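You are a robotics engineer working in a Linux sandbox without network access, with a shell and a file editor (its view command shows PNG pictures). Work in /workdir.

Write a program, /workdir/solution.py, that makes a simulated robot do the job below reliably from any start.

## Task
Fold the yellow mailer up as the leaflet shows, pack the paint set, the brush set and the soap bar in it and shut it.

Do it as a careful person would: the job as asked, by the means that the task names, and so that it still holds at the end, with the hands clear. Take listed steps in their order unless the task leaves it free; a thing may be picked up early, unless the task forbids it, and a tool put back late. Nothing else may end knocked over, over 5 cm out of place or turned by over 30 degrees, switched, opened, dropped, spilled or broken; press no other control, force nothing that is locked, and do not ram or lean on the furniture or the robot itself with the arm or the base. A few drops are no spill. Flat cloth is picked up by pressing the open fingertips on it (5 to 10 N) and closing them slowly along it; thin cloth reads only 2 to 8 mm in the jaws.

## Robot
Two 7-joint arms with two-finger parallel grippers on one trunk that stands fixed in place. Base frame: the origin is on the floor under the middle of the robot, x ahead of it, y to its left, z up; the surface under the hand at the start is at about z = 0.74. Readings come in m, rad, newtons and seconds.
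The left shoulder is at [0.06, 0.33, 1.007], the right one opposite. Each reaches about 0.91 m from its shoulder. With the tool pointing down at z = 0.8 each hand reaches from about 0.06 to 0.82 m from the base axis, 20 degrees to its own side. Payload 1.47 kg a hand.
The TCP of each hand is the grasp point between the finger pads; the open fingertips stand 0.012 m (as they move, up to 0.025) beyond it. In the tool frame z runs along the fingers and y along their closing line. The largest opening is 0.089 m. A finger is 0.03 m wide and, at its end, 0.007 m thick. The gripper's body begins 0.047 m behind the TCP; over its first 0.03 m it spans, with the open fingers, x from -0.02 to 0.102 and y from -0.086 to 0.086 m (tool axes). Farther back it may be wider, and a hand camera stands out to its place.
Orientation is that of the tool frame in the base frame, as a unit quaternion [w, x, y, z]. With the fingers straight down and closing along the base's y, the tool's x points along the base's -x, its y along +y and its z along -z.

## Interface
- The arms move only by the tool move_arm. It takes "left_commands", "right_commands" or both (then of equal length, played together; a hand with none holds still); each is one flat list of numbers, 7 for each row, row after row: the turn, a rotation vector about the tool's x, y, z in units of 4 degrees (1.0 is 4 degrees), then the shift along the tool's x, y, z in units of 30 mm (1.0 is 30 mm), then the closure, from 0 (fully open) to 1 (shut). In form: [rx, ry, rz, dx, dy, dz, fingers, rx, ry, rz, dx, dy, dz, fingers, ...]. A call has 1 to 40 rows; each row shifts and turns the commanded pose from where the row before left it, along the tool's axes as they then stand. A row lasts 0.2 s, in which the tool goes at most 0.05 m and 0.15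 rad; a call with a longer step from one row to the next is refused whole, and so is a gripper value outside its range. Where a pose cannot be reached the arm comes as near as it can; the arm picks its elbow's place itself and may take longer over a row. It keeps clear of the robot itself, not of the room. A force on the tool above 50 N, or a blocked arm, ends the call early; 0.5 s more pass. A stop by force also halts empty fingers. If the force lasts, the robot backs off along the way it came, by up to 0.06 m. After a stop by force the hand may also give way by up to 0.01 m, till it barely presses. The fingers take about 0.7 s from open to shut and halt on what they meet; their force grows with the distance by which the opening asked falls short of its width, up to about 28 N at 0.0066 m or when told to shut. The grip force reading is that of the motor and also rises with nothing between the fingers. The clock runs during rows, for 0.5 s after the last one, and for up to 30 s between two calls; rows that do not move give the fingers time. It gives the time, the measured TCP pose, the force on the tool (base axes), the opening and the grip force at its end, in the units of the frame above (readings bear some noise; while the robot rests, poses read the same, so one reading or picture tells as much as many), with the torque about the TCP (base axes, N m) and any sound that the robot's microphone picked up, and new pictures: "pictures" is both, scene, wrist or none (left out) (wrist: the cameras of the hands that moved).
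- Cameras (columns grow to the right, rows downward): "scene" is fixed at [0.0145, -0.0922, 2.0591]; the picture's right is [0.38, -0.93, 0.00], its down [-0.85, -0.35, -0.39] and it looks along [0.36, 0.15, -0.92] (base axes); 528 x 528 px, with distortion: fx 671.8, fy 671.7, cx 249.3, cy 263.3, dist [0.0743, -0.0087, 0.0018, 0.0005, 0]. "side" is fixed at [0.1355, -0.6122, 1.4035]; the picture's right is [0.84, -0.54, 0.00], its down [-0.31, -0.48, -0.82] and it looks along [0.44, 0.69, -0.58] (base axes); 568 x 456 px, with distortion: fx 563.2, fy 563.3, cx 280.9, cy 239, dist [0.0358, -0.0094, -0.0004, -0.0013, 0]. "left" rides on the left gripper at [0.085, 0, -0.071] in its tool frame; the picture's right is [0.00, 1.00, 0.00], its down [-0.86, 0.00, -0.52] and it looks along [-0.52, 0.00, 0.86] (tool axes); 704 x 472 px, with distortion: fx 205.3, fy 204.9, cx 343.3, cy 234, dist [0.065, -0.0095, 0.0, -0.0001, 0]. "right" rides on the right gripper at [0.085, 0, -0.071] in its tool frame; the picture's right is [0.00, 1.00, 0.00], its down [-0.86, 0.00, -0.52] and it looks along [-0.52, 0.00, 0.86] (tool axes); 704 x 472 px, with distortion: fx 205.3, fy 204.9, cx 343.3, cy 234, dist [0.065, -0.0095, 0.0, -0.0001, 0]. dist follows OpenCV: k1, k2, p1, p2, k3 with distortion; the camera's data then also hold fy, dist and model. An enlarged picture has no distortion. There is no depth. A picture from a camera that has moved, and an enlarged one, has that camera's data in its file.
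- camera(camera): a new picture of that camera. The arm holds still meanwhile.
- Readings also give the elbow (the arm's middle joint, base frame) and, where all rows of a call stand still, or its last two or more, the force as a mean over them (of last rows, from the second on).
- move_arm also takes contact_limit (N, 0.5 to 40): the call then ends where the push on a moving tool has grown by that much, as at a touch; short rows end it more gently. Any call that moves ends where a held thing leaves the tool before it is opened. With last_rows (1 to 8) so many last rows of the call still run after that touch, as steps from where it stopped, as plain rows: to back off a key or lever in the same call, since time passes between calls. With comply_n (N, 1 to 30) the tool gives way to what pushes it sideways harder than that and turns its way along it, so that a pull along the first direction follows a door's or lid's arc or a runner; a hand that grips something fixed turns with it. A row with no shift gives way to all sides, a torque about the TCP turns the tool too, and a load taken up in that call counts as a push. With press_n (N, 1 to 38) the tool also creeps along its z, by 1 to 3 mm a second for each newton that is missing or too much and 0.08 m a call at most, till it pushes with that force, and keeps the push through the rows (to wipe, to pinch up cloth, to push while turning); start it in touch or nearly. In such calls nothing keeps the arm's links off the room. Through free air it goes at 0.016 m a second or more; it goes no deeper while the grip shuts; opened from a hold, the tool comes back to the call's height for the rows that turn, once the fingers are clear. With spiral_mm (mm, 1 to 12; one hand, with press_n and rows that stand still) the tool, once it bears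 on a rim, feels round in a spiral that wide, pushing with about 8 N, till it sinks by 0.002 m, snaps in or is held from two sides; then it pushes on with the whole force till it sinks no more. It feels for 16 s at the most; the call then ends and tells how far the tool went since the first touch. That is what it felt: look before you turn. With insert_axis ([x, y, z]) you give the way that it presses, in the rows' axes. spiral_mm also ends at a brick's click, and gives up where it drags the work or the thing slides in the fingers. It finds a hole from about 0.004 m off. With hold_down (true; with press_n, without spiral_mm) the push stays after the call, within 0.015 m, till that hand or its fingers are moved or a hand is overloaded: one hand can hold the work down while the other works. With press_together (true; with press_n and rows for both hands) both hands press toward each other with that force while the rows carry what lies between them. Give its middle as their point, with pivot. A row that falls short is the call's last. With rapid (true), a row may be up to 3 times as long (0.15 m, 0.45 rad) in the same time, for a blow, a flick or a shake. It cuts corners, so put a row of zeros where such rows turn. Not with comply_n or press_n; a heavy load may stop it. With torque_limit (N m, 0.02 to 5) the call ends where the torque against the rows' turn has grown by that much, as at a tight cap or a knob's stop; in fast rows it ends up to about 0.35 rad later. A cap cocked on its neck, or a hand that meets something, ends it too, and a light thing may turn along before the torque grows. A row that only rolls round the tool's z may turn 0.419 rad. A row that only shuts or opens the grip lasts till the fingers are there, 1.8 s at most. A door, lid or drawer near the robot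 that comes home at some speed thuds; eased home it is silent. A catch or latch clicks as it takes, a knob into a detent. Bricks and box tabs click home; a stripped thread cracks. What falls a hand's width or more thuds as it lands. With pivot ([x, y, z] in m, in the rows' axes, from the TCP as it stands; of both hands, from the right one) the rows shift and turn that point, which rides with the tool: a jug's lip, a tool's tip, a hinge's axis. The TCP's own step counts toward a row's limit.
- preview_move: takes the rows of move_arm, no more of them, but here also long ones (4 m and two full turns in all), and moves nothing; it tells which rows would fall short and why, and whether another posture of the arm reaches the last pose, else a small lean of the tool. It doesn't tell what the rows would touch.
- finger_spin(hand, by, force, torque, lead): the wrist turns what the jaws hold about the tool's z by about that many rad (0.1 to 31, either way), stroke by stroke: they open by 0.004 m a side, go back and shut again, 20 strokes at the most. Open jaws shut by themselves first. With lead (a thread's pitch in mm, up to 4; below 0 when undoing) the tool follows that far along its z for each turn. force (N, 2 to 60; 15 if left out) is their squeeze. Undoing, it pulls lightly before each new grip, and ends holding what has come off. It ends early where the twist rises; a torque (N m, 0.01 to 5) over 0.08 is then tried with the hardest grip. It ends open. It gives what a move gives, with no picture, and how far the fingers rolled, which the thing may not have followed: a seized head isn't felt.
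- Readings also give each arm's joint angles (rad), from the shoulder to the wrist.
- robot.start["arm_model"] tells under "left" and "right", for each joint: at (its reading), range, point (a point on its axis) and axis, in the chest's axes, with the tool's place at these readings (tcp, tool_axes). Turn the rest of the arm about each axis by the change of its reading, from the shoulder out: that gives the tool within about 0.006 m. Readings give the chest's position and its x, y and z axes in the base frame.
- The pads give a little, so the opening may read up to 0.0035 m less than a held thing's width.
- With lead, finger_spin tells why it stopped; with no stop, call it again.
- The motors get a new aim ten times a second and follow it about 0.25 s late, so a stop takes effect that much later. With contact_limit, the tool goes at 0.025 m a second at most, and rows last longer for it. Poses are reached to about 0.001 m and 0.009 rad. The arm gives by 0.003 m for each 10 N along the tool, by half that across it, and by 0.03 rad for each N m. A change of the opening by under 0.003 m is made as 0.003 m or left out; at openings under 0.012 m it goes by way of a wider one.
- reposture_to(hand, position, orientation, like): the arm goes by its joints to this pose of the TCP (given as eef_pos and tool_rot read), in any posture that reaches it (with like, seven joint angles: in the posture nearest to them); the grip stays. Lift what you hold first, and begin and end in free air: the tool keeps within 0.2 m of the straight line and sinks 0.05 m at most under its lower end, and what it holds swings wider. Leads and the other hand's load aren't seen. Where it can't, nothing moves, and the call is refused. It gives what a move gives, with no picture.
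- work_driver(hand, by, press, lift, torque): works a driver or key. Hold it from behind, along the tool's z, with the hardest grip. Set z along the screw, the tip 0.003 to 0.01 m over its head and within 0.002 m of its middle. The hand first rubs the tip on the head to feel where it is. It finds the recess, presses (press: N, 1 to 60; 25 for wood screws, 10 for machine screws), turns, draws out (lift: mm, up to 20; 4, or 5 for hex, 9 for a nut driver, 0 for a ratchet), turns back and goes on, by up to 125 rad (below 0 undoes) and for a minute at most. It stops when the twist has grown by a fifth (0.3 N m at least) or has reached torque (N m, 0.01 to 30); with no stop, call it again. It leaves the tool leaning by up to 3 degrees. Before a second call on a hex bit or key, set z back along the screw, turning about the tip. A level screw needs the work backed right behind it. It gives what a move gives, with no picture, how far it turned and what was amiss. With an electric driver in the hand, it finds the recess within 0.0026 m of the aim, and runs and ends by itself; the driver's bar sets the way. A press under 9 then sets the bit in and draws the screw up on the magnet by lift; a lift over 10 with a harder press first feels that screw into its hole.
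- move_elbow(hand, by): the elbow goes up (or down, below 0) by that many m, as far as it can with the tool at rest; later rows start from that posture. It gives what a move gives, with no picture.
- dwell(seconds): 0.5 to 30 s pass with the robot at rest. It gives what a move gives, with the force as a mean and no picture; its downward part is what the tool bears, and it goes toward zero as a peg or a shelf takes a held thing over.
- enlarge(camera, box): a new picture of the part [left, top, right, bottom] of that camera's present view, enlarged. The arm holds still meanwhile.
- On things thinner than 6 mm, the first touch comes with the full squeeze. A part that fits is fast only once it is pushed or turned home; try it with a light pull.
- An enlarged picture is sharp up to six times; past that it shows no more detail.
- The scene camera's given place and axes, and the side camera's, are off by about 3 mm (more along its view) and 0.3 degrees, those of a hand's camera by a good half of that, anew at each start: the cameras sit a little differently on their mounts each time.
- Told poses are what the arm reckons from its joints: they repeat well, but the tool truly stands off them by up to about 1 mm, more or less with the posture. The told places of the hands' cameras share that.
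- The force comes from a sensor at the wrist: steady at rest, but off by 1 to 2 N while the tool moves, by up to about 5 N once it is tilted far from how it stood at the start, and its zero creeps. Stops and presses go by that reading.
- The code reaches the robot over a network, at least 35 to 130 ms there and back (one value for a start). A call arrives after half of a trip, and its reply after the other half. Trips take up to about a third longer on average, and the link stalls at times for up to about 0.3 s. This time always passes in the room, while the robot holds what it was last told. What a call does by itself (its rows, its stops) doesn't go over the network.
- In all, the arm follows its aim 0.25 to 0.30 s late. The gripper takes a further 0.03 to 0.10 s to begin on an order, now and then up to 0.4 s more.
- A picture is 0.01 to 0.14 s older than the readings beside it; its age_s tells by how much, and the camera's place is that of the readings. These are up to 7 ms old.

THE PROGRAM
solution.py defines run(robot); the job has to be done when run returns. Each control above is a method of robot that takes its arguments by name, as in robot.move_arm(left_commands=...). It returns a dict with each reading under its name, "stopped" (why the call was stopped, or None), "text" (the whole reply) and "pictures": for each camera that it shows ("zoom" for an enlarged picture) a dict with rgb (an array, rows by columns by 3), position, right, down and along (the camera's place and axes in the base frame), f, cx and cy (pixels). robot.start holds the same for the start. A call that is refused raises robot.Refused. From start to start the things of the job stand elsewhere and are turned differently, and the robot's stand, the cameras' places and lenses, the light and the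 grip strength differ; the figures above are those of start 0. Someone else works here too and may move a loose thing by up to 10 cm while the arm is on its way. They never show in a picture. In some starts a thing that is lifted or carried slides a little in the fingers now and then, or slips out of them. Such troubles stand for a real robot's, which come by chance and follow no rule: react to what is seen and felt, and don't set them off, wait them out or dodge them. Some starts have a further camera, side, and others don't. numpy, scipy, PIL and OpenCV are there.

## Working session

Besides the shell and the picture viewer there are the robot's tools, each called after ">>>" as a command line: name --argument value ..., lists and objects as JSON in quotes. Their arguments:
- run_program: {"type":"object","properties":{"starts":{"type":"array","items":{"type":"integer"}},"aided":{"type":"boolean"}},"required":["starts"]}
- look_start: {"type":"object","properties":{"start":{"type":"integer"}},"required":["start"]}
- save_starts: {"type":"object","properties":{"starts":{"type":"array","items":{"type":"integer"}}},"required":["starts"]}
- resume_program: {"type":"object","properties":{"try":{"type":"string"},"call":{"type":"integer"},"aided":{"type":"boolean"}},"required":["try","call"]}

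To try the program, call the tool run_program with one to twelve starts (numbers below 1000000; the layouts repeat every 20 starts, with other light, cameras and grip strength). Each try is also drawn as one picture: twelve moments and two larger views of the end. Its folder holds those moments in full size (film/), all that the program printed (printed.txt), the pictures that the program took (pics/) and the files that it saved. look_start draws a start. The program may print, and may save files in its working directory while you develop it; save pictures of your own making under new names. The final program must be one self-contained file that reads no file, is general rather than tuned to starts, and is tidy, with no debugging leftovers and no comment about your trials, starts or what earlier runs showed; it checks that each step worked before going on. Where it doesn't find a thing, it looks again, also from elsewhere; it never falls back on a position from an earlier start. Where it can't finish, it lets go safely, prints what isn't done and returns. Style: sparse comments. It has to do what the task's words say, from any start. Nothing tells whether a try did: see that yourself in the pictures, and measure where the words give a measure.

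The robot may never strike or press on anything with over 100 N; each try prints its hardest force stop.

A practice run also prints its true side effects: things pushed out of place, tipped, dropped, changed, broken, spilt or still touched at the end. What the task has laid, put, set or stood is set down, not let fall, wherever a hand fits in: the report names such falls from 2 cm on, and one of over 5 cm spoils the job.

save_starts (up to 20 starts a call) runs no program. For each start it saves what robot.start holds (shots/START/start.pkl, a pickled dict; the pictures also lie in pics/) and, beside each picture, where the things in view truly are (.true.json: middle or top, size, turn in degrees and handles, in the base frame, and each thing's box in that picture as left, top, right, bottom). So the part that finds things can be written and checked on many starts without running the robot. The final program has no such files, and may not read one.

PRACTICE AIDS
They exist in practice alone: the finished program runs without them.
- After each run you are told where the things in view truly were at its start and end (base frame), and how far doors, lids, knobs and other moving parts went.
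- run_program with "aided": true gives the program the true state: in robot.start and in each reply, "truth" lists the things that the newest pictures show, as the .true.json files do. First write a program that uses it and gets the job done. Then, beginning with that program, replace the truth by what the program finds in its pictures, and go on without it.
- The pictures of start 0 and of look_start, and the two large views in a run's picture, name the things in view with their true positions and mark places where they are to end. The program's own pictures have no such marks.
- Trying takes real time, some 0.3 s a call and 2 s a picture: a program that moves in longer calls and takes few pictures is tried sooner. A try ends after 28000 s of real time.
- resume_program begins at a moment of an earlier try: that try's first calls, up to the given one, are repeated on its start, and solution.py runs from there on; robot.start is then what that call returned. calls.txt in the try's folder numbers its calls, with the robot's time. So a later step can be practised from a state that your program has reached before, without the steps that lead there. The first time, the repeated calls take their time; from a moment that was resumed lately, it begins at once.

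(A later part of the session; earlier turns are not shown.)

```bash
cd /workdir && sed -n 292,382p src/job.py; cat src/main.py
```

```text
            cost += np.linalg.norm(points - end, axis=1) * (1 + View.read(risk, cells).mean(0) / 3)
        self.note(f"via {cost.argmin()} {points[cost.argmin()]} from {start.p} to {goal.p}")
        if cost.argmin():
            self.travel(hand, Pose(points[cost.argmin()] + Z * start.p[2], start.R), 42)
        self.travel(hand, goal, 42)

    def stow(self, name, area):
        """Sets an item down beside the area where the mailer is folded."""
        length, width, _ = ITEMS[name]
        hand, grip = self.take(name)
        taken = np.any([area] + [self.footprint(other, 25) for other in self.items if other != name], 0)
        free = (self.bare | self.footprint(name, 15)) & ~taken
        room = cv2.erode(free.astype(np.uint8), np.ones((length // 5 + 8, width // 5 + 8)), borderValue=0) > 0
        room &= self.handy(hand)
        need(room.any(), f"there is no room for the {name}")
        spots = self.ground[room]
        spot = flat(*spots[np.linalg.norm(spots - self.bench.p - SIDE[hand] * Y * 410, axis=1).argmin(), :2], 0)
        self.carry(hand, name, (spot @ grip).moved(Z * 30))
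        self.set_down(hand, name, spot @ grip)
        self.items[name] = spot
        self.park(hand)

    def in_the_way(self, dragging):
        area = self.work_area(dragging)
        return [name for name in self.items if (area & self.footprint(name, 5)).any()]

    def too_far(self, name):
        return self.item_grip(name)[2].R[2, 2] > -0.999

    def clear(self, dragging=False):
        self.check_items()
        for name in self.items:
            if name in self.in_the_way(dragging) or self.too_far(name):
                self.stow(name, self.work_area(dragging))

    def pack(self, name):
        self.check_items()
        if name not in self.items:
            return
        if self.too_far(name):
            self.stow(name, self.work_area(False))
        try:
            hand, grip = self.take(name)
        except Trouble:
            if not self.inside(self.items[name]):
                raise
            print(f"The {name} is left as it has fallen into the mailer.")
            self.packed[name] = self.box.inverse() @ self.items.pop(name)
            return self.let_go()
        side, place = SIDE[hand], slot(name, hand)
        u, v, _ = place.p
        start = self.box.inverse() @ self.aimed[hand]
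        if self.inside(self.aimed[hand]):
            place = Pose(place.p, turn(Z, start.heading + wrap(place.heading - start.heading, 180)))
        R = (place @ grip).R
        if not self.inside(self.aimed[hand]):
            self.move(hand, Pose([start.p[0], side * max(start.p[1] * side, 290), 42], start.R))
            self.carry(hand, name, self.box @ Pose([-20, 280 * side, 45], aim(-Z, side * Y)))
            self.hover(hand, Pose([-20, 215 * side, 45], R), 45)
            grip = self.grip_seen(hand, name, grip)
            over = (place @ grip).moved(Z * (75 - place.p[2]))
            self.move(hand, [over.moved(vec(-20 - u, 190 * side - v, 0)), over.moved(vec(-6, 12 * side, 0)), (place @ grip).moved(Z * 25)], speed=170)
        self.set_down(hand, name, self.box @ place @ grip)
        del self.items[name]
        self.packed[name] = place
        if name == "soap bar":
            # Pushed aside, it leaves room for the fingers that bring the paint set.
            self.move(hand, [Pose([u, 22, 36], R, 0), Pose([u, 22, 10], R), Pose([u, -22, 10], R), Pose([u, -14, 10], R)], speed=40)
            self.packed[name] = place.moved(-Y * 30)
        self.move(hand, Pose([-30, 0, 150], R))
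        self.park(hand)
        self.look()
        self.check_items()
        need(name not in self.items, f"the {name} lies outside the mailer")

    def grip_seen(self, hand, name, grip):
        """The grip, corrected by how far the item has slid along the jaws."""
        held = self.pose(hand) @ grip.inverse()
        seen = self.sight.item([view for view in self.views if view.name == hand], name, held.p[:2], (120, 120), held.p[2])
        slid = (held.inverse() @ seen.p)[0] if seen else 0
        self.note(f"slid {seen and held.inverse() @ seen.p} true {TR.get(name) and held.inverse() @ (vec(*TR[name]['centre']) * 1e3 - Z * 740)}")
        return grip.moved(-X * slid * (abs(slid) > 6))


class Folder(Packer):
    def at_brink(self, slack=0):
        off = self.box.p - self.brink.p
        return abs(off[0]) < 4 + slack and abs(off[1]) < 15 + slack and abs(self.box.heading) < 3 + slack / 2

    def drag(self):
        """Slides and turns the blank toward the table's edge under the fingertips of both hands."""


def plan():
    """The steps: what each one does, its method and arguments, and the folds that a mishap in it may leave."""
    yield "find the mailer and the things to pack", "survey", (), []
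    yield "raise the front wall", "raise_front", (), [{"front": a} for a in (0, 45, 80)]
    yield "raise the back wall", "raise_back", (), [{"back": a} for a in (0, 40, 78)]
    for hand in ("left", "right"):
        ears = [{hand + " back ear": back, hand + " front ear": front} for back, front in ((0, 0), (45, 0), (83, 0), (83, 45), (83, 83))]
        yield f"fold the {hand} ears in", "fold_ears", (hand,), ears
    for hand in ("right", "left"):
        walls = [side_wall(hand, *angles) for angles in ((0, 0, 0), (27, 0, 0), (50, 20, 20))]
        yield f"roll the {hand} wall over and lock it", "roll_side", (hand,), walls + [side_sprung(hand), side_locked(hand)]
    for name in ITEMS:
        yield f"pack the {name}", "pack", (name,), []
    wings = [{"lid": lid, "left wing": wing, "right wing": wing} for lid, wing in ((0, 0), (0, 45), (30, 50), (37, 87))]
    yield "fold the lid's wings in", "fold_wings", (), wings
    yield "tuck the lid in", "shut_lid", (), [{"lid": lid, "tuck": tuck} for lid, tuck in ((37, 0), (41, 51), (60, 60), (70, 38), (80, 98), (90, 89))]


def run(robot):
    folder = Folder(robot)
    todo = list(plan())
    while todo and folder.attempt(*todo[0][1:]):
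        todo.pop(0)
    print("Not done: " + "; ".join(step[0] for step in todo) if todo else "The mailer is packed and shut.")
```

```bash
cd /workdir && cat src/core.py src/fold.py
```

```text
import re
from contextlib import suppress

import cv2
import numpy as np
from scipy.spatial import cKDTree
from scipy.spatial.transform import Rotation

# Lengths are in mm and angles in degrees; the origin lies on the table top, under the base frame's z axis.
TABLE = np.array([0.0, 0.0, 0.74])
OPEN = 88.7
CARD = 2.6
HIGH = 265
REACH = 700
X, Y, Z = np.eye(3)
DOWN = np.diag([-1.0, 1.0, -1.0])
SIDE = {"left": 1, "right": -1}
SHOULDER = {hand: np.array([60.0, 330 * k, 267]) for hand, k in SIDE.items()}
REST = [0.1, -0.3, -0.5, 2.3, 0.4, 1.4, 1.1]
OTHER = {"left": "right", "right": "left"}


class Trouble(Exception):
    pass


class OutOfReach(Trouble):
    pass


def vec(*a):
    return np.array(a, float)


def unit(v):
    return v / np.linalg.norm(v)


def sin(a):
    return np.sin(np.radians(a))


def cos(a):
    return np.cos(np.radians(a))


def bearing(v):
    return np.degrees(np.arctan2(v[1], v[0]))


def wrap(a, period=360):
    return (a + period / 2) % period - period / 2


def turn(axis, angle):
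    return Rotation.from_rotvec(unit(axis) * np.radians(angle)).as_matrix()


def steps(a, b, size):
    return np.linspace(a, b, max(1, int(np.ceil(abs(b - a) / size))) + 1)[1:]


def aim(along, camera):
    """Tool axes with the fingers pointing along one direction and the camera toward another."""
    z = unit(along)
    x = unit(camera - z * (camera @ z))
    return np.column_stack([x, np.cross(z, x), z])


def swing(along):
    axis = np.cross(-Z, along)
    size = np.linalg.norm(axis)
    return turn(axis, np.degrees(np.arctan2(size, -along[2]))) if size > 1e-9 else np.eye(3)


def finger_reach(gap):
    return np.sqrt(55 ** 2 - (max(gap, 0) / 2 - 8.9) ** 2) - 30


class Pose:
    """A frame; for a hand, the point between its fingertips and the opening."""

    def __init__(self, p, R=np.eye(3), gap=None):
        self.p, self.R, self.gap = np.array(p, float), R, gap

    def __matmul__(self, other):
        if isinstance(other, Pose):
            return Pose(self.p + self.R @ other.p, self.R @ other.R, other.gap)
        return np.asarray(other, float) @ self.R.T + self.p

    def inverse(self):
        return Pose(-self.R.T @ self.p, self.R.T)

    def moved(self, by):
        return Pose(self.p + by, self.R, self.gap)

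    def back(self, by):
        return self.moved(-by * self.R[:, 2])

    def opened(self, gap):
        return Pose(self.p, self.R, gap)

    def tcp(self):
        return self.p - self.R[:, 2] * finger_reach(self.gap)

    @property
    def heading(self):
        return bearing(self.R[:, 0])


def about(point, axis, angle):
    R = turn(axis, angle)
    return Pose(point - R @ point, R)


def flat(x, y, heading):
    return Pose([x, y, 0], turn(Z, heading))


def between(a, b, part):
    return flat(*(a.p + (b.p - a.p) * part)[:2], a.heading + wrap(b.heading - a.heading) * part)


def apart(a, b):
    """How far two places differ, a degree counting as 2 mm."""
    return np.linalg.norm((a.p - b.p)[:2]) + 2 * abs(wrap(a.heading - b.heading))


def resting(hand):
    out = SIDE[hand] * Y
    return Pose(vec(400, 0, HIGH) + out * 370, aim(-Z - out * 0.7, out), OPEN)


def wrist_from_shoulder(hand, pose):
    return pose.back(271).p - SHOULDER[hand]


def within_reach(hand, pose):
    """The pose, drawn in toward the shoulder at the same height if the arm would be stretched."""
    arm = wrist_from_shoulder(hand, pose)
    level = arm * (1, 1, 0)
    return pose.moved(-unit(level) * max(0, np.linalg.norm(level) - np.sqrt(max(0, REACH ** 2 - arm[2] ** 2))))


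def need(condition, otherwise):
    if not condition:
        raise Trouble(otherwise)


class Arms:
    def __init__(self, robot):
        self.robot = robot
        self.last = dict(robot.start)
        self.aimed = {h: self.pose(h) for h in SIDE}
        self.holding = set()
        self.clicks = 0

    def pose(self, hand):
        w, x, y, z = self.last[hand + "_tool_rot"]
        R = Rotation.from_quat([x, y, z, w]).as_matrix()
        gap = min(self.gap(hand), OPEN)
        return Pose((self.last[hand + "_eef_pos"] - TABLE) * 1e3 + R[:, 2] * finger_reach(gap), R, gap)

    def gap(self, hand):
        return self.last[hand + "_finger_gap"] * 1e3

    def force(self, hand):
        return np.array(self.last[hand + "_ft_force"])

    def call(self, name, **arguments):
        try:
            reply = getattr(self.robot, name)(**arguments)
        except self.robot.Refused as refusal:
            raise Trouble(str(refusal))
        self.last.update(reply)
        self.clicks += sum(line.count("click") for line in reply["text"].splitlines() if line.startswith("heard"))
        return reply

    def go(self, speed=200, spin=40, rest=0, options=None, **paths):
        """Runs the hands through lists of poses together; returns why it was stopped, if it was."""
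        paths = {h: p if isinstance(p, list) else [p] for h, p in paths.items()}
        trail = {h: [self.aimed[h]] for h in paths}
        for i in range(max(map(len, paths.values()))):
            legs, count = {}, 1
            for h, path in paths.items():
                a, b = trail[h][-1], path[min(i, len(path) - 1)]
                b = b.opened(a.gap) if b.gap is None else b
                legs[h] = a, b, Rotation.from_matrix(a.R.T @ b.R).as_rotvec()
                angle = np.linalg.norm(legs[h][2])
                way = np.linalg.norm(b.tcp() - a.tcp())
                count = max(count, int(np.ceil(max(way / speed, np.degrees(angle) / spin) * 5 - 1e-6)))
            for h, (a, b, rv) in legs.items():
                for t in np.arange(1, count + 1) / count:
                    R = a.R @ Rotation.from_rotvec(rv * t).as_matrix()
                    trail[h].append(Pose(a.p + (b.p - a.p) * t, R, a.gap + (b.gap - a.gap) * t))
        for poses in trail.values():
            poses += poses[-1:] * rest
        done, total = 0, len(poses) - 1
        while done < total:
            part = {h: [self.aimed[h]] + t[done + 1:done + 41] for h, t in trail.items()}
            rows = {h + "_commands": [x for a, b in zip(t, t[1:]) for x in self.row(a, b)] for h, t in part.items()}
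            borne = {h: self.force(h)[2] for h in SIDE if h not in paths}
            reply = self.call("move_arm", **rows, **(options or {}))
            stopped = reply["stopped"]
            for h, t in part.items():
                self.aimed[h] = t[-1]
            self.log(paths, stopped)
            for h, t in part.items():
                if not stopped and h + " hand out of reach" in reply["text"] and self.strayed(h):
                    self.aimed[h] = self.pose(h).opened(t[-1].gap)
                    raise OutOfReach(f"the {h} hand fell short")
            if not stopped:
                done += 40
                continue
            for h in part:
                self.aimed[h] = self.pose(h)
            for h, force in borne.items():
                # A stop also ends the push of the hand that stands still.
                if force > 8 and self.force(h)[2] < force / 2:
                    pressing, self.aimed[h] = self.aimed[h], self.pose(h).opened(self.aimed[h].gap)
                    self.go(**{h: pressing}, speed=30)
                    self.note("pressed again", h)
            lost = re.search(r"row (\d+) \((\w+) hand\): the held thing left", stopped)
            if not lost and options and "contact_limit" in options and "passed its limit" not in stopped:
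                return stopped
            if not lost or lost[2] in self.holding:
                raise Trouble(stopped)
            # Resting fingers that come off the card also count as a lost hold.
            done += int(lost[1]) - 1
            for h, t in trail.items():
                t[done] = self.aimed[h]
        return None

    def strayed(self, hand, by=4):
        aimed, pose = self.aimed[hand], self.pose(hand)
        angle = np.degrees(Rotation.from_matrix(aimed.R.T @ pose.R).magnitude())
        return max(np.linalg.norm(aimed.tcp() - pose.tcp()), 2 * angle) > by + np.linalg.norm(self.force(hand)) / 2

    def log(self, hands, stopped):
        pass

    @staticmethod
    def row(a, b):
        rv = np.degrees(Rotation.from_matrix(a.R.T @ b.R).as_rotvec()) / 4
        shift = a.R.T @ (b.tcp() - a.tcp()) / 30
        return [float(x) for x in (*rv, *shift, np.clip(1 - b.gap / OPEN, 0, 1))]

    @staticmethod
    def roll_of(hand, pose, wrist=0.0):
        """The roll about the fingers, counted so that the last joint is near the given angle."""
        roll = bearing(-(swing(pose.R[:, 2]).T @ pose.R)[:, 0])
        middle = bearing(wrist_from_shoulder(hand, pose)) + (178 + np.degrees(wrist)) * SIDE[hand]
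        return middle + wrap(roll - middle)

    def route(self, hand, goal, height):
        """Poses up to a safe height, over to above the goal and down to it."""
        a = self.aimed[hand]
        goal = goal.opened(a.gap) if goal.gap is None else goal
        p, q = (vec(*t.p[:2], max(t.p[2], height)) for t in (a, goal))
        r0, r1 = self.roll_of(hand, a, self.last[hand + "_joint angles"][6]), self.roll_of(hand, goal)
        path = [Pose(p, a.R, a.gap)]
        for t in steps(0, 1, 1 / (1 + abs(r1 - r0) // 45)):
            R = swing(unit(a.R[:, 2] * (1 - t) + goal.R[:, 2] * t)) @ turn(Z, r0 + (r1 - r0) * t) @ DOWN
            path.append(Pose(p + (q - p) * t, R, a.gap + (goal.gap - a.gap) * t))
        return [within_reach(hand, pose) for pose in path] + [goal]

    def travel(self, hand, goal, height=HIGH):
        if self.strayed(hand, 3):
            self.aimed[hand] = self.pose(hand).opened(self.aimed[hand].gap)
        try:
            self.go(speed=240, spin=42, **{hand: self.route(hand, goal, height)})
        except OutOfReach:
            self.unwind(hand)
            self.go(speed=240, spin=42, **{hand: self.route(hand, goal, HIGH)})

    def unwind(self, hand):
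        """Brings the arm to its resting posture by its joints."""
        pose = self.aimed[hand]
        if abs(pose.p[1]) < 300:
            with suppress(OutOfReach):
                self.go(**{hand: pose.moved(Z * max(0, HIGH + 60 - pose.p[2]))})
        self.reposture(hand, resting(hand), REST)

    def reposture(self, hand, goal, like):
        goal = goal.opened(self.aimed[hand].gap)
        x, y, z, w = Rotation.from_matrix(goal.R).as_quat().tolist()
        self.call("reposture_to", hand=hand, position=(goal.tcp() / 1e3 + TABLE).tolist(), orientation=[w, x, y, z], like=like)
        self.aimed[hand] = goal

    def dwell(self, seconds):
        self.call("dwell", seconds=seconds)


FRONT = vec(-61.5, 0, CARD / 2)
BACK = vec(61.5, 0, CARD / 2)


def front_grip(angle, v, height=33, lean=0, gap=0, side=-1):
    """A hand astride the front wall, in the mailer's frame."""
    up = -X * cos(angle) + Z * sin(angle)
    return Pose(FRONT + up * height + Y * v, aim(-up * cos(lean) - side * Y * sin(lean), side * Y), gap)


def drag_spots(quarter):
    """Two points far apart on the blank, for the left and the right hand, after so many quarter turns."""
    spots = [(270, 0, 0), (-90, 0, 0)] if quarter % 2 else [(10, 190, 0), (10, -190, 0)]
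    return dict(zip(SIDE, np.array(spots if quarter % 4 < 2 else spots[::-1], float)))


def drag_touch(point):
    """Shut fingertips on a point of the blank, in the table's frame."""
    R = aim(X * np.clip((point[0] - 480) / 600, -0.25, 0.4) - Z, X)
    return Pose([*point[:2], CARD + leading(R, Z)], R, 0)


def blank_hold():
    return Pose([25, 40, CARD], aim(-Z - X * 0.2, X), 70)


def scoop(angle, push):
    """The right hand's lower finger under the rim of the front wall, which overhangs the table."""
    R, gap = front_grip(65, 0).R, 88 - angle * 0.9
    rim = FRONT + 63 * (Z * sin(angle) - X * cos(angle)) - Y * 42
    return Pose(rim + R[:, 2] * 24 + (X * sin(65) + Z * cos(65)) * (gap / 2 + push), R, gap)


def hung(angle):
    """The front crease is lifted and the tuck flap stays on the table."""
    return about(FRONT, Y, angle).moved(Z * 362.5 * sin(angle))


def back_grip(angle, gap=0):
    """The left hand astride the back wall's corner, over the ear, in the mailer's frame."""
    up = X * cos(angle) + Z * sin(angle)
    return Pose(BACK + up * 57 + Y * 77, aim(-Y * cos(11) - up * sin(11), up), gap)


def pitched(angle):
    return about(vec(-61.5, 0, 0), -Y, angle)


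def leading(R, toward):
    """How far the corner of the shut fingertips stands out in a direction."""
    return np.abs(toward @ R[:, :2]) @ [16, 7]


def ear_push(side, end, angle, wall=80):
    """Shut fingertips against an ear's outer face; end is -1 at the front wall and 1 at the back wall."""
    up = end * X * cos(wall) + Z * sin(wall)
    inward = -end * X * sin(wall) + Z * cos(wall)
    along = side * Y * cos(angle) + inward * sin(angle)
    outer = side * Y * sin(angle) - inward * cos(angle)
    R = aim(-Z - side * Y * 0.8 + X * max(end, 0) * min(angle + 20, 120) / 300, side * Y)
    touch = vec(end * 61.5, side * 90.3, CARD / 2) + up * 17 + along * 45
    return Pose(touch + outer * (leading(R, outer) + CARD / 2), R, 0)


def side_wall(hand, *angles):
    return {f"{hand} {part}": angle for part, angle in zip(("outer", "top", "inner"), angles)}


def side_locked(hand):
    return {**side_wall(hand, 90, 90, 90), "front": 89, "back": 89, hand + " front ear": 90, hand + " back ear": 90}


def side_sprung(hand):
    return side_wall(hand, 50, 45, 66)


def floor_hold(side):
    return Pose([-7, 37 * side, CARD], aim(-Z - side * Y * 0.17, side * Y), 30)


def side_jaws(side, inner, lean, gap):
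    """Jaws across a side wall; inner is the inner finger's tip, as (outward, up) from the floor's crease."""
    out = side * Y
    across = out * cos(lean) - Z * sin(lean)
    tip = vec(-6, 93 * side, CARD / 2) + out * inner[0] + Z * inner[1]
    return Pose(tip + across * gap / 2, aim(-out * sin(lean) - Z * cos(lean), -X), gap)


def side_raise(side, angle):
    lean = np.interp(angle, [20, 90], [50, 45])
    return side_jaws(side, (113 * cos(angle) + 7 * sin(angle), 113 * sin(angle) - 7 * cos(angle)), lean, 0)


def side_roll(side, angle):
    lean = np.interp(angle, [60, 90, 120, 150, 175], [45, 30, 15, 5, 0])
    off = CARD / 2 + 7 * max(0, cos(angle + lean))
    inner = (-7 * sin(angle / 2) - 46 * sin(angle) + off * cos(angle), 63 + 7 * cos(angle / 2) + 46 * cos(angle) + off * sin(angle))
    outer = np.interp(angle, [60, 90, 150, 175], [10, 6, 5, 1.5])
    return side_jaws(side, inner, lean, max(0, outer - inner[0]) / cos(lean))


def ear_press(side, part):
    return Pose([5 - 5 * part, 95 * side, 68 - 16 * part], aim(-Z, side * Y), 58 - 30 * part)


def side_pinch(side, gap, lean, height=8):
    """The outer finger lies against the outer wall and the inner one bears on the inner wall's foot."""
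    return side_jaws(side, (min(2 - gap - 40 * sin(lean), -3.3 - gap / 2), height + gap * sin(lean)), lean, gap)


def slot(name, hand):
    """Where an item is set down in the mailer."""
    u, v, z, heading = {"soap bar": (-8, -20, 0, 180), "paint set": (0, 18, 0, 180), "brush set": (-14, 0, 18, 90 * SIDE[hand])}[name]
    return flat(u, v, heading).moved(Z * (CARD + z))


LID = vec(61.5, 0, 63 + CARD / 2)


def lid_frame(angle):
    """x runs from the lid's hinge to its front, z out of its outer face; the angle is 0 upright and 90 shut."""
    along = Z * cos(angle) - X * sin(angle)
    return Pose(LID, np.column_stack([along, -Y, np.cross(along, -Y)]))


def wing_grip(side, fold, lid, gap=0):
    frame = lid_frame(lid)
    along, outer = frame.R[:, 0], frame.R[:, 2]
    out = side * Y * cos(fold) - outer * sin(fold)
    return Pose(LID + side * Y * 82.7 + along * 90 + out * 20, aim(-along * cos(11) - out * sin(11), -out), gap)


def tuck_frame(lid, fold):
    return Pose(lid_frame(lid) @ vec(119.5, 0, 0), lid_frame(lid + fold).R)


def tuck_grip(lid, fold, gap=0):
    return tuck_frame(lid, fold) @ Pose([32, -60, 0], aim(Y, -X), gap)


def tuck_lift(lid, fold, gap=0):
    """A grip near the tuck flap's end; open, the inner finger stays close to the flap and clear of the front wall."""
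    return tuck_frame(lid, fold) @ Pose([42, -60, gap / 5], aim(Y + X * 0.2, -X), gap)


def tuck_jaws(lid, fold, down=38):
    """One fingertip on the lid and the other on the tuck flap, so far down from its crease."""
    back = lid_frame(lid) @ vec(86, -48, CARD / 2)
    front = tuck_frame(lid, fold) @ vec(down, -48, CARD / 2)
    return Pose((back + front) / 2, aim(np.cross(back - front, -Y), -Y), np.linalg.norm(back - front))


def tuck_reach(lid):
    """The same jaws on their way down, the front fingertip over the tuck flap."""
    tip = lambda a: tuck_frame(a, 55) @ vec(38, 0, 0)
    return tuck_jaws(44, 55).moved(tip(lid) - tip(44))


def tuck_in(lid):
    """The front fingertip rides up the flap as it enters, and so stays clear of the front wall."""
    return tuck_jaws(lid, np.interp(lid, [63, 74], [120, 100]), np.interp(lid, [58, 74], [38, 23]))


def lid_push(lid):
    across = turn(Y, -8) @ X
    return Pose(lid_frame(lid) @ vec(86, -48, CARD / 2) - across * 33, aim(np.cross(across, -Y), -Y), 66)


def rim_hold(side):
    return Pose([0, 104 * side, 62], aim(-Z - side * Y * 0.33, side * Y), OPEN)
```

```bash
cd /workdir && cat src/dev.py; cat /tmp/built.py; ls dev; ls runs | tail -30
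```

```text
import pickle, time, builtins
_LOG = open('log.txt', 'w', buffering=1)
def print(*a, **k):
    builtins.print(*a, **k, file=_LOG)
    if str(a[0]).startswith(('TROUBLE', '== done', 'Not done')): builtins.print(*a, **k)
np.set_printoptions(precision=1, suppress=True, linewidth=200)
JOINTS = [False]; HI = np.array([3.054, 2.06, 3.054, 3.16, 3.054, 3.1, 3.054]); LO = -np.array([3.054, 2.02, 3.054, 0.05, 3.054, 1.66, 3.054])
VERB = [False]; NC = [0]; TR = {}; NOW = {}; BASE = [0]
def _log(s, hands, stopped):
    for h in hands:
        m = s.pose(h); a = s.aimed[h]; e = m.tcp() - a.tcp(); ea = np.degrees(Rotation.from_matrix(a.R.T @ m.R).magnitude())
        for l in s.last['text'].split('\n'):
            if l.startswith(h + ' hand') and 'stopped' not in l: print(f' #{NC[0]}', l[:190], np.array(s.last[h + '_joint angles']))
        q = np.array(s.last[h + '_joint angles']); near = (np.minimum(q - LO, HI - q) < 0.2).any()
        if near or JOINTS[0]: print(f' #{NC[0]} {h[0]} q', np.array2string(q, precision=2))
        if VERB[0] or stopped and 'as much as' not in stopped or np.linalg.norm(e) > 12 and s.force(h)[2] < 25 or ea > 4:
            print(f" #{NC[0]} t{s.last['clock']:.0f} {h[0]} {m.p} e{e} a{ea:.1f} F{s.force(h)} g{s.gap(h):.1f} {(stopped or '')[:110]}")
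Arms.log = _log
_call = Arms.call
def _c(s, name, **kw):
    r = _call(s, name, **kw); NC[0] += 1; _take(r)
    if name == 'reposture_to' and (JOINTS[0] or kw['like'] == REST): print(f' #{NC[0]} reposture', kw['hand'], np.array(r[kw['hand'] + '_joint angles']))
    for l in r.get('text', '').split('\n'):
        if re.search('sound|click|thud|crack|heard', l): print(f' #{NC[0]} SOUND', l[:150])
    return r
def _take(r):
    for t in r.get('truth') or []:
        n = t['name'].replace('yellow mailer ', ''); TR[n] = t
        if 'now' in t: NOW[n] = t['now']
Arms.call = _c
def _name(n): return n.replace(' wall', '').replace('lid wing', 'wing').replace(' flap', '')
def _sh(n): return ''.join(w[0] for w in n.split()) if ' ' in n else n
def _truth():
    if 'yellow mailer' not in TR: return None
    m = TR['yellow mailer']; return flat(m['centre'][0] * 1e3, m['centre'][1] * 1e3, m['yaw'] + 90)
def _angles(folds=None):
    return ' '.join(f"{_sh(_name(n))}:{a:.0f}" + (f"/{folds.get(_name(n), 0):.0f}" if folds and abs(folds.get(_name(n), 0) - a) > 3 else '') for n, a in sorted(NOW.items()) if (abs(a) > 2 and abs(a - 90) > 2.5) or folds and abs(folds.get(_name(n), 0) - a) > 3)
_look = Worker.look
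def _l(s, *a, **k):
    NOW.clear(); TR.pop('yellow mailer', None); before = (s.box, dict(s.folds), dict(s.loose), s.sight.drift.copy(), s.sight.trust.copy())
    try: return _look(s, *a, **k)
    finally:
        t = _truth(); b = s.box or flat(0, 0, 0)
        pickle.dump(dict(pictures={v.name: v.picture for v in s.views}, box=before[0] and (before[0].p, before[0].heading), folds=before[1], loose=before[2], drift=before[3], trust=before[4], cloth=s.sight.cloth,
                         truth=t and (t.p, t.heading), now={_name(n): a for n, a in NOW.items()}), open(f'look_{NC[0]:03d}.pkl', 'wb'))
        print(f'  look #{NC[0]} {s.sight.share:.2f} {vec(*b.p[:2], b.heading)}', *([] if t is None else ['err', vec(*(b.p - t.p)[:2], wrap(b.heading - t.heading)), 'tilt %d' % TR['yellow mailer']['tilt'] if TR['yellow mailer']['tilt'] else '', _angles(s.folds)]))
Worker.look = _l
PEEK = [False]
def _tab(hand):
    N = {_name(n): a for n, a in NOW.items()}
    if not all(f'{hand} {p}' in N for p in ('outer', 'top', 'inner')): return ''
    a = np.cumsum([N[f'{hand} {p}'] for p in ('outer', 'top', 'inner')]); L = vec(63, 7, 63.8)
    return f'TAB v{93 + L @ cos(a):.1f} z{1.3 + L @ sin(a):.1f}'
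def _note(s, tag, *hands):
    more = []
    if PEEK[0] is True or PEEK[0] and tag in PEEK[0]:
        NOW.clear(); s.call('camera', camera='scene')
        for h in hands: s.call('camera', camera=h)
        t = _truth(); more = [t and vec(*t.p[:2], t.heading), ' '.join(f"{_sh(_name(n))}:{a:.1f}" for n, a in sorted(NOW.items()) if abs(a) > 2 and (NOW.get('lid', 0) < 15 or re.search('lid|tuck', n))), _tab(hands[0]) if hands else '']; keep(s)
    print('  ', tag, f'#{NC[0]}', *[f"{h[0]} {(s.box.inverse() @ s.pose(h)).p} g{s.gap(h):.1f} F{s.force(h)}" for h in (SIDE if more else hands)], *more)
Arms.note = _note
def _pack(v):
    if isinstance(v, Pose): return ('Pose', v.p, v.R, v.gap)
    return {k: _pack(x) for k, x in v.items()} if isinstance(v, dict) else v
def _unpack(v):
    if isinstance(v, tuple) and len(v) == 4 and isinstance(v[0], str): return Pose(*v[1:])
    return {k: _unpack(x) for k, x in v.items()} if isinstance(v, dict) else v
def keep(A):
    d = {k: _pack(v) for k, v in vars(A).items() if k not in ('robot', 'last', 'sight', 'views')}
    pickle.dump((d, A.sight.drift, A.sight.trust, A.sight.cloth), open(f'state_{NC[0]:03d}.pkl', 'wb'))
def restore(A, run, call, fix=lambda A: vars(A).setdefault("packed", {})):
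    import glob
    d, A.sight.drift, A.sight.trust, A.sight.cloth = pickle.load(open(glob.glob(f'/workdir/runs/{run}*/state_{call:03d}.pkl')[0], 'rb'))
    vars(A).update({k: _unpack(v) for k, v in d.items()}); NC[0] = call; fix(A)
def stages(A, first=0, last=99):
    for i, s in list(enumerate(plan()))[first:last + 1]:
        keep(A); print(f'== {i} {s[1:3]} #{NC[0]} t{A.last["clock"]:.0f}', time.strftime('%M:%S'))
        if not A.attempt(*s[1:]): return print('Not done', s[0], NC[0])
    keep(A); print('== done', NC[0], 'mishaps', MISHAPS)
MISHAPS = []
_let = Worker.let_go
def _lg(s):
    import sys
    e = sys.exc_info()[1]; MISHAPS.append(f'#{NC[0]} {str(e)[:50]}'); print('  MISHAP', f'#{NC[0]}', *[f'{h[0]} {s.pose(h).p} g{s.gap(h):.1f} F{s.force(h)} {np.array(s.last[h + "_joint angles"])}' for h in SIDE])
    NOW.clear(); s.shoot(); print('   truly', _angles(), *[f"{n} {vec(*TR[n]['centre']) * 1e3 - Z * 740}" for n in ITEMS if n in TR]); keep(s)
    _let(s)
Worker.let_go = _lg
def preview(A, hand, poses):
    t = [A.aimed[hand]] + poses
    r = A.robot.preview_move(**{hand + '_commands': [x for a, b in zip(t, t[1:]) for x in A.row(a, b)]})
    return r['text'] if isinstance(r, dict) else str(r)
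def run(robot):
    A = Folder(robot)
    try: trial(A)
    except (Trouble, robot.Refused) as e:
        print('TROUBLE', f'#{NC[0]}', e, *[np.array(A.last[h + '_joint angles']) for h in SIDE]); NOW.clear(); A.shoot(); print(_angles())
def built(A, **more):
    for h in SIDE: A.folds.update(side_locked(h))
    A.folds.update(more); A.items, A.packed = {}, {}
def peek(A, tag, *hands):
    NOW.clear(); A.call('camera', camera='scene')
    for h in hands: A.call('camera', camera=h)
    t = _truth(); N = {_name(n): a for n, a in NOW.items()}
    print('  ', tag, f'#{NC[0]}', *[f"{h[0]} {(A.box.inverse() @ A.pose(h)).p} g{A.gap(h):.1f} F{A.force(h)}" for h in SIDE], t and vec(*t.p[:2], t.heading), *[f'{k}:{N[k]:.1f}' for k in ('lid', 'tuck', 'back', 'front', 'left wing', 'right wing') if k in N])
def old_reach(lid):
    tip = lambda a: tuck_frame(a, 55) @ vec(38, 0, 0)
    return tuck_jaws(55, 55).moved(tip(lid) - tip(55))
def tucktest(A, dx=0, dz=0, many=True):
    built(A, lid=32, **{'left wing': 86, 'right wing': 86})
    A.box = flat(525, 0, 0); P = lambda tag: peek(A, tag, 'left', 'right'); P('start'); t = _truth()
    A.aimed['right'] = t @ rim_hold(-1).moved(vec(-5, 0, -12))
    A.box = t.moved(vec(dx, 0, dz))
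    A.travel("left", A.box @ tuck_reach(15), 0)
    A.move("left", [tuck_reach(a) for a in steps(15, 44, 8)], speed=60); P('down')
    for a, b in ((55, 80), (80, 100), (100, 120)) if many else ((55, 120),):
        A.move("left", [tuck_jaws(44, x) for x in steps(a, b, 5)], speed=40); P(f'tuck{b}')
    for a, b in ((44, 59), (59, 64), (64, 69), (69, 74)) if many else ((44, 74),):
        A.move("left", [tuck_in(x) for x in steps(a, b, 2.5)], speed=30); P(f'lid{b}')
    if many: A.move("left", lid_push(80), speed=30); P('open')
    A.move("left", [lid_push(a) for a in np.linspace(80, 93, 4)], speed=30, rest=1); P('shut')
calls.py
crop.py
g.py
lib.py
log
mk
model.py
rect.py
show.py
top.py
074_start63
074_start66
074_start70
074_start74
075_start63
076_start57
077_start63
078_start63
079_start60
079_start61
079_start64
079_start65
079_start67
079_start69
079_start71
079_start73
079_start75
079_start77
079_start83
079_start86
080_start67
081_start67
082_start67
083_start67
084_start67
085_start67
086_start67
087_start67
088_start67
089_start86
```

```bash
cd /workdir && cat dev/crop.py dev/calls.py; cat runs/079_start65/printed.txt | head -40; ls runs/079_start65/pics | wc -l; sed -n 255,330p runs/079_start65/calls.txt | cut -c1-160
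```

```text
import sys,glob,json,numpy as np
from PIL import Image, ImageDraw
# crop.py RUN:START 'n1,n2..' [cols] [size] [radius mm] [x y z]: crops around a point -> /tmp/a.png
r,s=sys.argv[1].split(':'); d=glob.glob(f'/workdir/runs/{int(r):03d}_start{s}')[0]
fs=[f for p in sys.argv[2].split(',') for f in sorted(glob.glob(f'{d}/pics/{p}*.png'))]
a=sys.argv[3:]+[None]*6; c=int(a[0] or 3); S=int(a[1] or 480); R=float(a[2] or 200); P=np.array([float(a[3] or 525),float(a[4] or 0),740+float(a[5] or 40)])/1e3
W=Image.new('RGB',(S*min(c,len(fs)),S*((len(fs)+c-1)//c)))
for k,f in enumerate(fs):
    j=json.load(open(f[:-3]+'json')); q=P-j['position']; x,y,z=(q@j[n] for n in('right','down','along')); z=max(z,.03)
    u,v,h=j['cx']+j['f']*x/z,j['cy']+j['f']*y/z,min(j['f']*R/1e3/z,300)
    im=Image.open(f).convert('RGB').crop((u-h,v-h,u+h,v+h)).resize((S,S),Image.LANCZOS)
    if 'scene' not in f and 'side' not in f and j['down'][2]>0: im=im.rotate(180)
    ImageDraw.Draw(im).text((4,4),f.split('/')[-1][:-4],fill='red'); W.paste(im,(k%c*S,k//c*S))
W.save('/tmp/a.png')
import sys,glob
r,s=sys.argv[1].split(':'); d=glob.glob(f'/workdir/runs/{int(r):03d}_start{s}')[0]
L=[l.split() for l in open(d+'/calls.txt')]; t=[float(l[1]) for l in L]; n=[l[3] for l in L]; dt=[0]+[b-a for a,b in zip(t,t[1:])]
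P=sorted(f.split('/')[-1][:-4] for f in glob.glob(d+'/pics/*.png') if not f.split('/')[-1].startswith('000')); cams=[i for i in range(len(n)) if n[i]=='camera']; pic=dict(zip(cams,P))
line=''
for i in range(int(sys.argv[2]),min(len(n),int(sys.argv[3]))):
    if n[i]=='camera':
        if n[i-1]!='camera': line+=f' LOOK {pic.get(i)}'
        if i+1<len(n) and n[i+1]!='camera': line+=f'\n{i+2}@{t[i]:.0f}:'
    else: line+=f' {dt[i]:.1f}{"" if n[i]=="move_arm" else n[i][0]}'
print(line)
raise front: stopped in row 2 (left hand): the held thing left the tool; the commanded pose is now the measured one
pack: stopped in row 37 (left hand): the held thing left the tool; the commanded pose is now the measured one
pack: stopped in row 22 (left hand): the held thing left the tool; the commanded pose is now the measured one
pack: stopped in row 6 (left hand): the held thing left the tool; the commanded pose is now the measured one
pack: the soap bar couldn't be picked up
pack: the soap bar couldn't be picked up
pack: the soap bar couldn't be picked up
pack: the mailer isn't seen as it should be
Not done: pack the soap bar; pack the paint set; pack the brush set; fold the lid's wings in; tuck the lid in
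304
255 531.8 s move_arm
256 533.1 s move_arm
257 534.2 s move_arm
258 535.0 s move_arm
259 536.9 s move_arm
260 538.3 s move_arm
261 539.3 s move_arm
262 540.4 s move_arm
263 541.6 s move_arm
264 545.0 s move_arm
265 553.6 s move_arm
266 557.8 s reposture_to
267 557.9 s camera
268 558.0 s camera
269 558.1 s camera
270 563.9 s move_arm
271 564.0 s camera
272 565.5 s move_arm
273 567.3 s move_arm
274 569.0 s move_arm
275 570.2 s move_arm
276 571.0 s move_arm
277 574.5 s move_arm
278 582.5 s move_arm
279 583.6 s move_arm
280 585.0 s move_arm
281 593.7 s move_arm
282 595.1 s reposture_to
283 596.3 s move_arm
284 596.4 s camera
285 596.5 s camera
286 596.7 s camera
287 602.2 s move_arm
288 602.3 s camera
289 603.8 s move_arm
290 605.6 s move_arm
291 607.2 s move_arm
292 608.5 s move_arm
293 609.5 s move_arm
294 613.0 s move_arm
295 617.7 s move_arm
296 618.8 s move_arm
297 620.2 s move_arm
298 625.6 s move_arm
299 626.9 s move_arm
300 627.0 s camera
301 627.1 s camera
302 627.2 s camera
303 634.1 s move_arm
304 634.1 s camera
305 635.8 s move_arm
306 637.6 s move_arm
307 639.2 s move_arm
308 640.5 s move_arm
309 641.5 s move_arm
310 646.6 s move_arm
311 654.6 s move_arm
312 654.7 s camera
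313 654.8 s camera
314 654.9 s camera
315 656.0 s move_arm
316 657.8 s move_arm
317 658.8 s move_arm
318 660.3 s move_arm
319 668.9 s move_arm
320 670.5 s reposture_to
321 671.7 s move_arm
322 671.8 s camera
323 671.9 s camera
324 672.0 s camera
325 677.5 s move_arm
326 677.6 s camera
327 679.2 s move_arm
328 680.6 s move_arm
329 682.2 s move_arm
330 683.5 s move_arm
```

```bash
cd /workdir && python3 dev/calls.py 79:65 264 540; ls runs/079_start65/ runs/079_start65/film; ls runs/079_start65/pics/*.png | sed 's/.*\///' | tr '\n' ' '
```

```text
 8.6 4.2r LOOK 303_scene
270@558: 5.8 LOOK 307_left
272@564: 1.5 1.8 1.7 1.2 0.8 3.5 8.0 1.1 1.4 8.7 1.4r 1.2 LOOK 321_scene
287@597: 5.5 LOOK 325_left
289@602: 1.5 1.8 1.6 1.3 1.0 3.5 4.7 1.1 1.4 5.4 1.3 LOOK 337_scene
303@627: 6.9 LOOK 341_left
305@634: 1.7 1.8 1.6 1.3 1.0 5.1 8.0 LOOK 349_scene
315@655: 1.1 1.8 1.0 1.5 8.6 1.6r 1.2 LOOK 359_scene
325@672: 5.5 LOOK 363_left
327@678: 1.6 1.4 1.6 1.3 1.0 1.2 2.4 LOOK 371_left
335@688: 1.5 1.4 1.6 1.2 1.1 1.2 2.2 LOOK 379_left
343@698: 1.5 1.4 1.7 1.2 1.0 1.3 2.2 LOOK 388_left
351@709: 1.5 1.4 1.6 1.3 1.0 1.2 2.3 LOOK 396_left
359@719: 3.1 LOOK 398_left
361@722: 1.5 1.1 1.7 1.2 1.0 1.2 1.1 1.4 4.7 1.2 LOOK 409_scene
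374@739: 8.6 LOOK 413_left
376@748: 1.6 1.4 1.7 1.2 1.0 1.3 2.2 LOOK 421_left
384@758: 2.9 LOOK 423_left
386@761: 2.1 1.3 2.1 1.3 1.0 1.4 2.4 LOOK 431_left
394@773: 4.4 LOOK 433_left
396@777: 2.7 1.2 2.2 1.2 1.1 1.2 2.2 LOOK 442_left
404@789: 2.9 1.4 1.6 1.2 1.1 1.2 1.1 1.4 5.3 1.2 LOOK 453_scene
417@808: 8.5 LOOK 457_left
419@816: 10.2 LOOK 459_scene
423@827: 7.0 LOOK 463_left
425@834: 10.1 LOOK 465_scene
429@844: 7.0 LOOK 469_left
431@852: 10.2 LOOK 471_scene
435@862: 7.0 LOOK 475_left
437@869: 10.2 LOOK 477_scene
441@880: 6.8 LOOK 481_left
443@887: 10.0 LOOK 483_scene
447@897: 7.0 LOOK 487_left
449@904: 9.9 LOOK 489_scene
453@914: 1.6 1.2 LOOK 494_scene
458@918: 7.8 LOOK 498_left
460@925: 10.0 LOOK 500_scene
464@936: 6.9 LOOK 504_left
466@943: 11.5 LOOK 506_scene
470@954: 6.9 LOOK 510_left
472@961: 10.4 LOOK 512_scene
476@972: 6.9 LOOK 516_left
478@979: 10.6 LOOK 518_scene
482@990: 6.1 LOOK 522_left
484@996: 3.0 1.8 1.6 1.3 1.4 3.4 3.5 LOOK 530_scene
494@1012: 3.0 LOOK 534_scene
498@1016: 1.1 2.7 0.8 2.3 1.2 1.1 4.0 1.4 2.5 1.7r LOOK 547_scene
511@1035: 2.9 1.2
runs/079_start65/:
calls.txt
film
film.png
pics
printed.txt
solution.py

runs/079_start65/film:
00_0s.png
01_71s.png
02_141s.png
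03_216s.png
04_366s.png
05_488s.png
06_627s.png
07_808s.png
08_914s.png
09_954s.png
10_1012s.png
11_1039s.png
000_left.png 000_right.png 000_scene.png 000_side.png 005_scene.png 006_left.png 007_right.png 010_left.png 020_left.png 022_left.png 038_scene.png 039_left.png 040_right.png 043_left.png 060_right.png 077_scene.png 078_left.png 079_right.png 083_scene.png 084_left.png 085_right.png 087_scene.png 088_left.png 089_right.png 095_scene.png 096_left.png 097_right.png 105_scene.png 106_left.png 107_right.png 124_scene.png 125_left.png 126_right.png 148_scene.png 149_left.png 150_right.png 152_scene.png 153_left.png 154_right.png 173_scene.png 174_left.png 175_right.png 177_scene.png 178_left.png 179_right.png 198_scene.png 199_left.png 200_right.png 202_scene.png 203_left.png 204_right.png 215_scene.png 216_left.png 217_right.png 253_scene.png 254_left.png 255_right.png 257_scene.png 258_left.png 259_right.png 270_scene.png 271_left.png 272_right.png 303_scene.png 304_left.png 305_right.png 307_left.png 321_scene.png 322_left.png 323_right.png 325_left.png 337_scene.png 338_left.png 339_right.png 341_left.png 349_scene.png 350_left.png 351_right.png 359_scene.png 360_left.png 361_right.png 363_left.png 371_left.png 379_left.png 388_left.png 396_left.png 398_left.png 409_scene.png 410_left.png 411_right.png 413_left.png 421_left.png 423_left.png 431_left.png 433_left.png 442_left.png 453_scene.png 454_left.png 455_right.png 457_left.png 459_scene.png 460_left.png 461_right.png 463_left.png 465_scene.png 466_left.png 467_right.png 469_left.png 471_scene.png 472_left.png 473_right.png 475_left.png 477_scene.png 478_left.png 479_right.png 481_left.png 483_scene.png 484_left.png 485_right.png 487_left.png 489_scene.png 490_left.png 491_right.png 494_scene.png 495_left.png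 496_right.png 498_left.png 500_scene.png 501_left.png 502_right.png 504_left.png 506_scene.png 507_left.png 508_right.png 510_left.png 512_scene.png 513_left.png 514_right.png 516_left.png 518_scene.png 519_left.png 520_right.png 522_left.png 530_scene.png 531_left.png 532_right.png 534_scene.png 535_left.png 536_right.png 547_scene.png 548_left.png 549_right.png 
```

```bash
cd /workdir && python3 dev/crop.py 79:65 '303,321,337,349,359,409,453,459,494,518,530,547' 4 380 300 500 100 20
```

```text
(no output)
```

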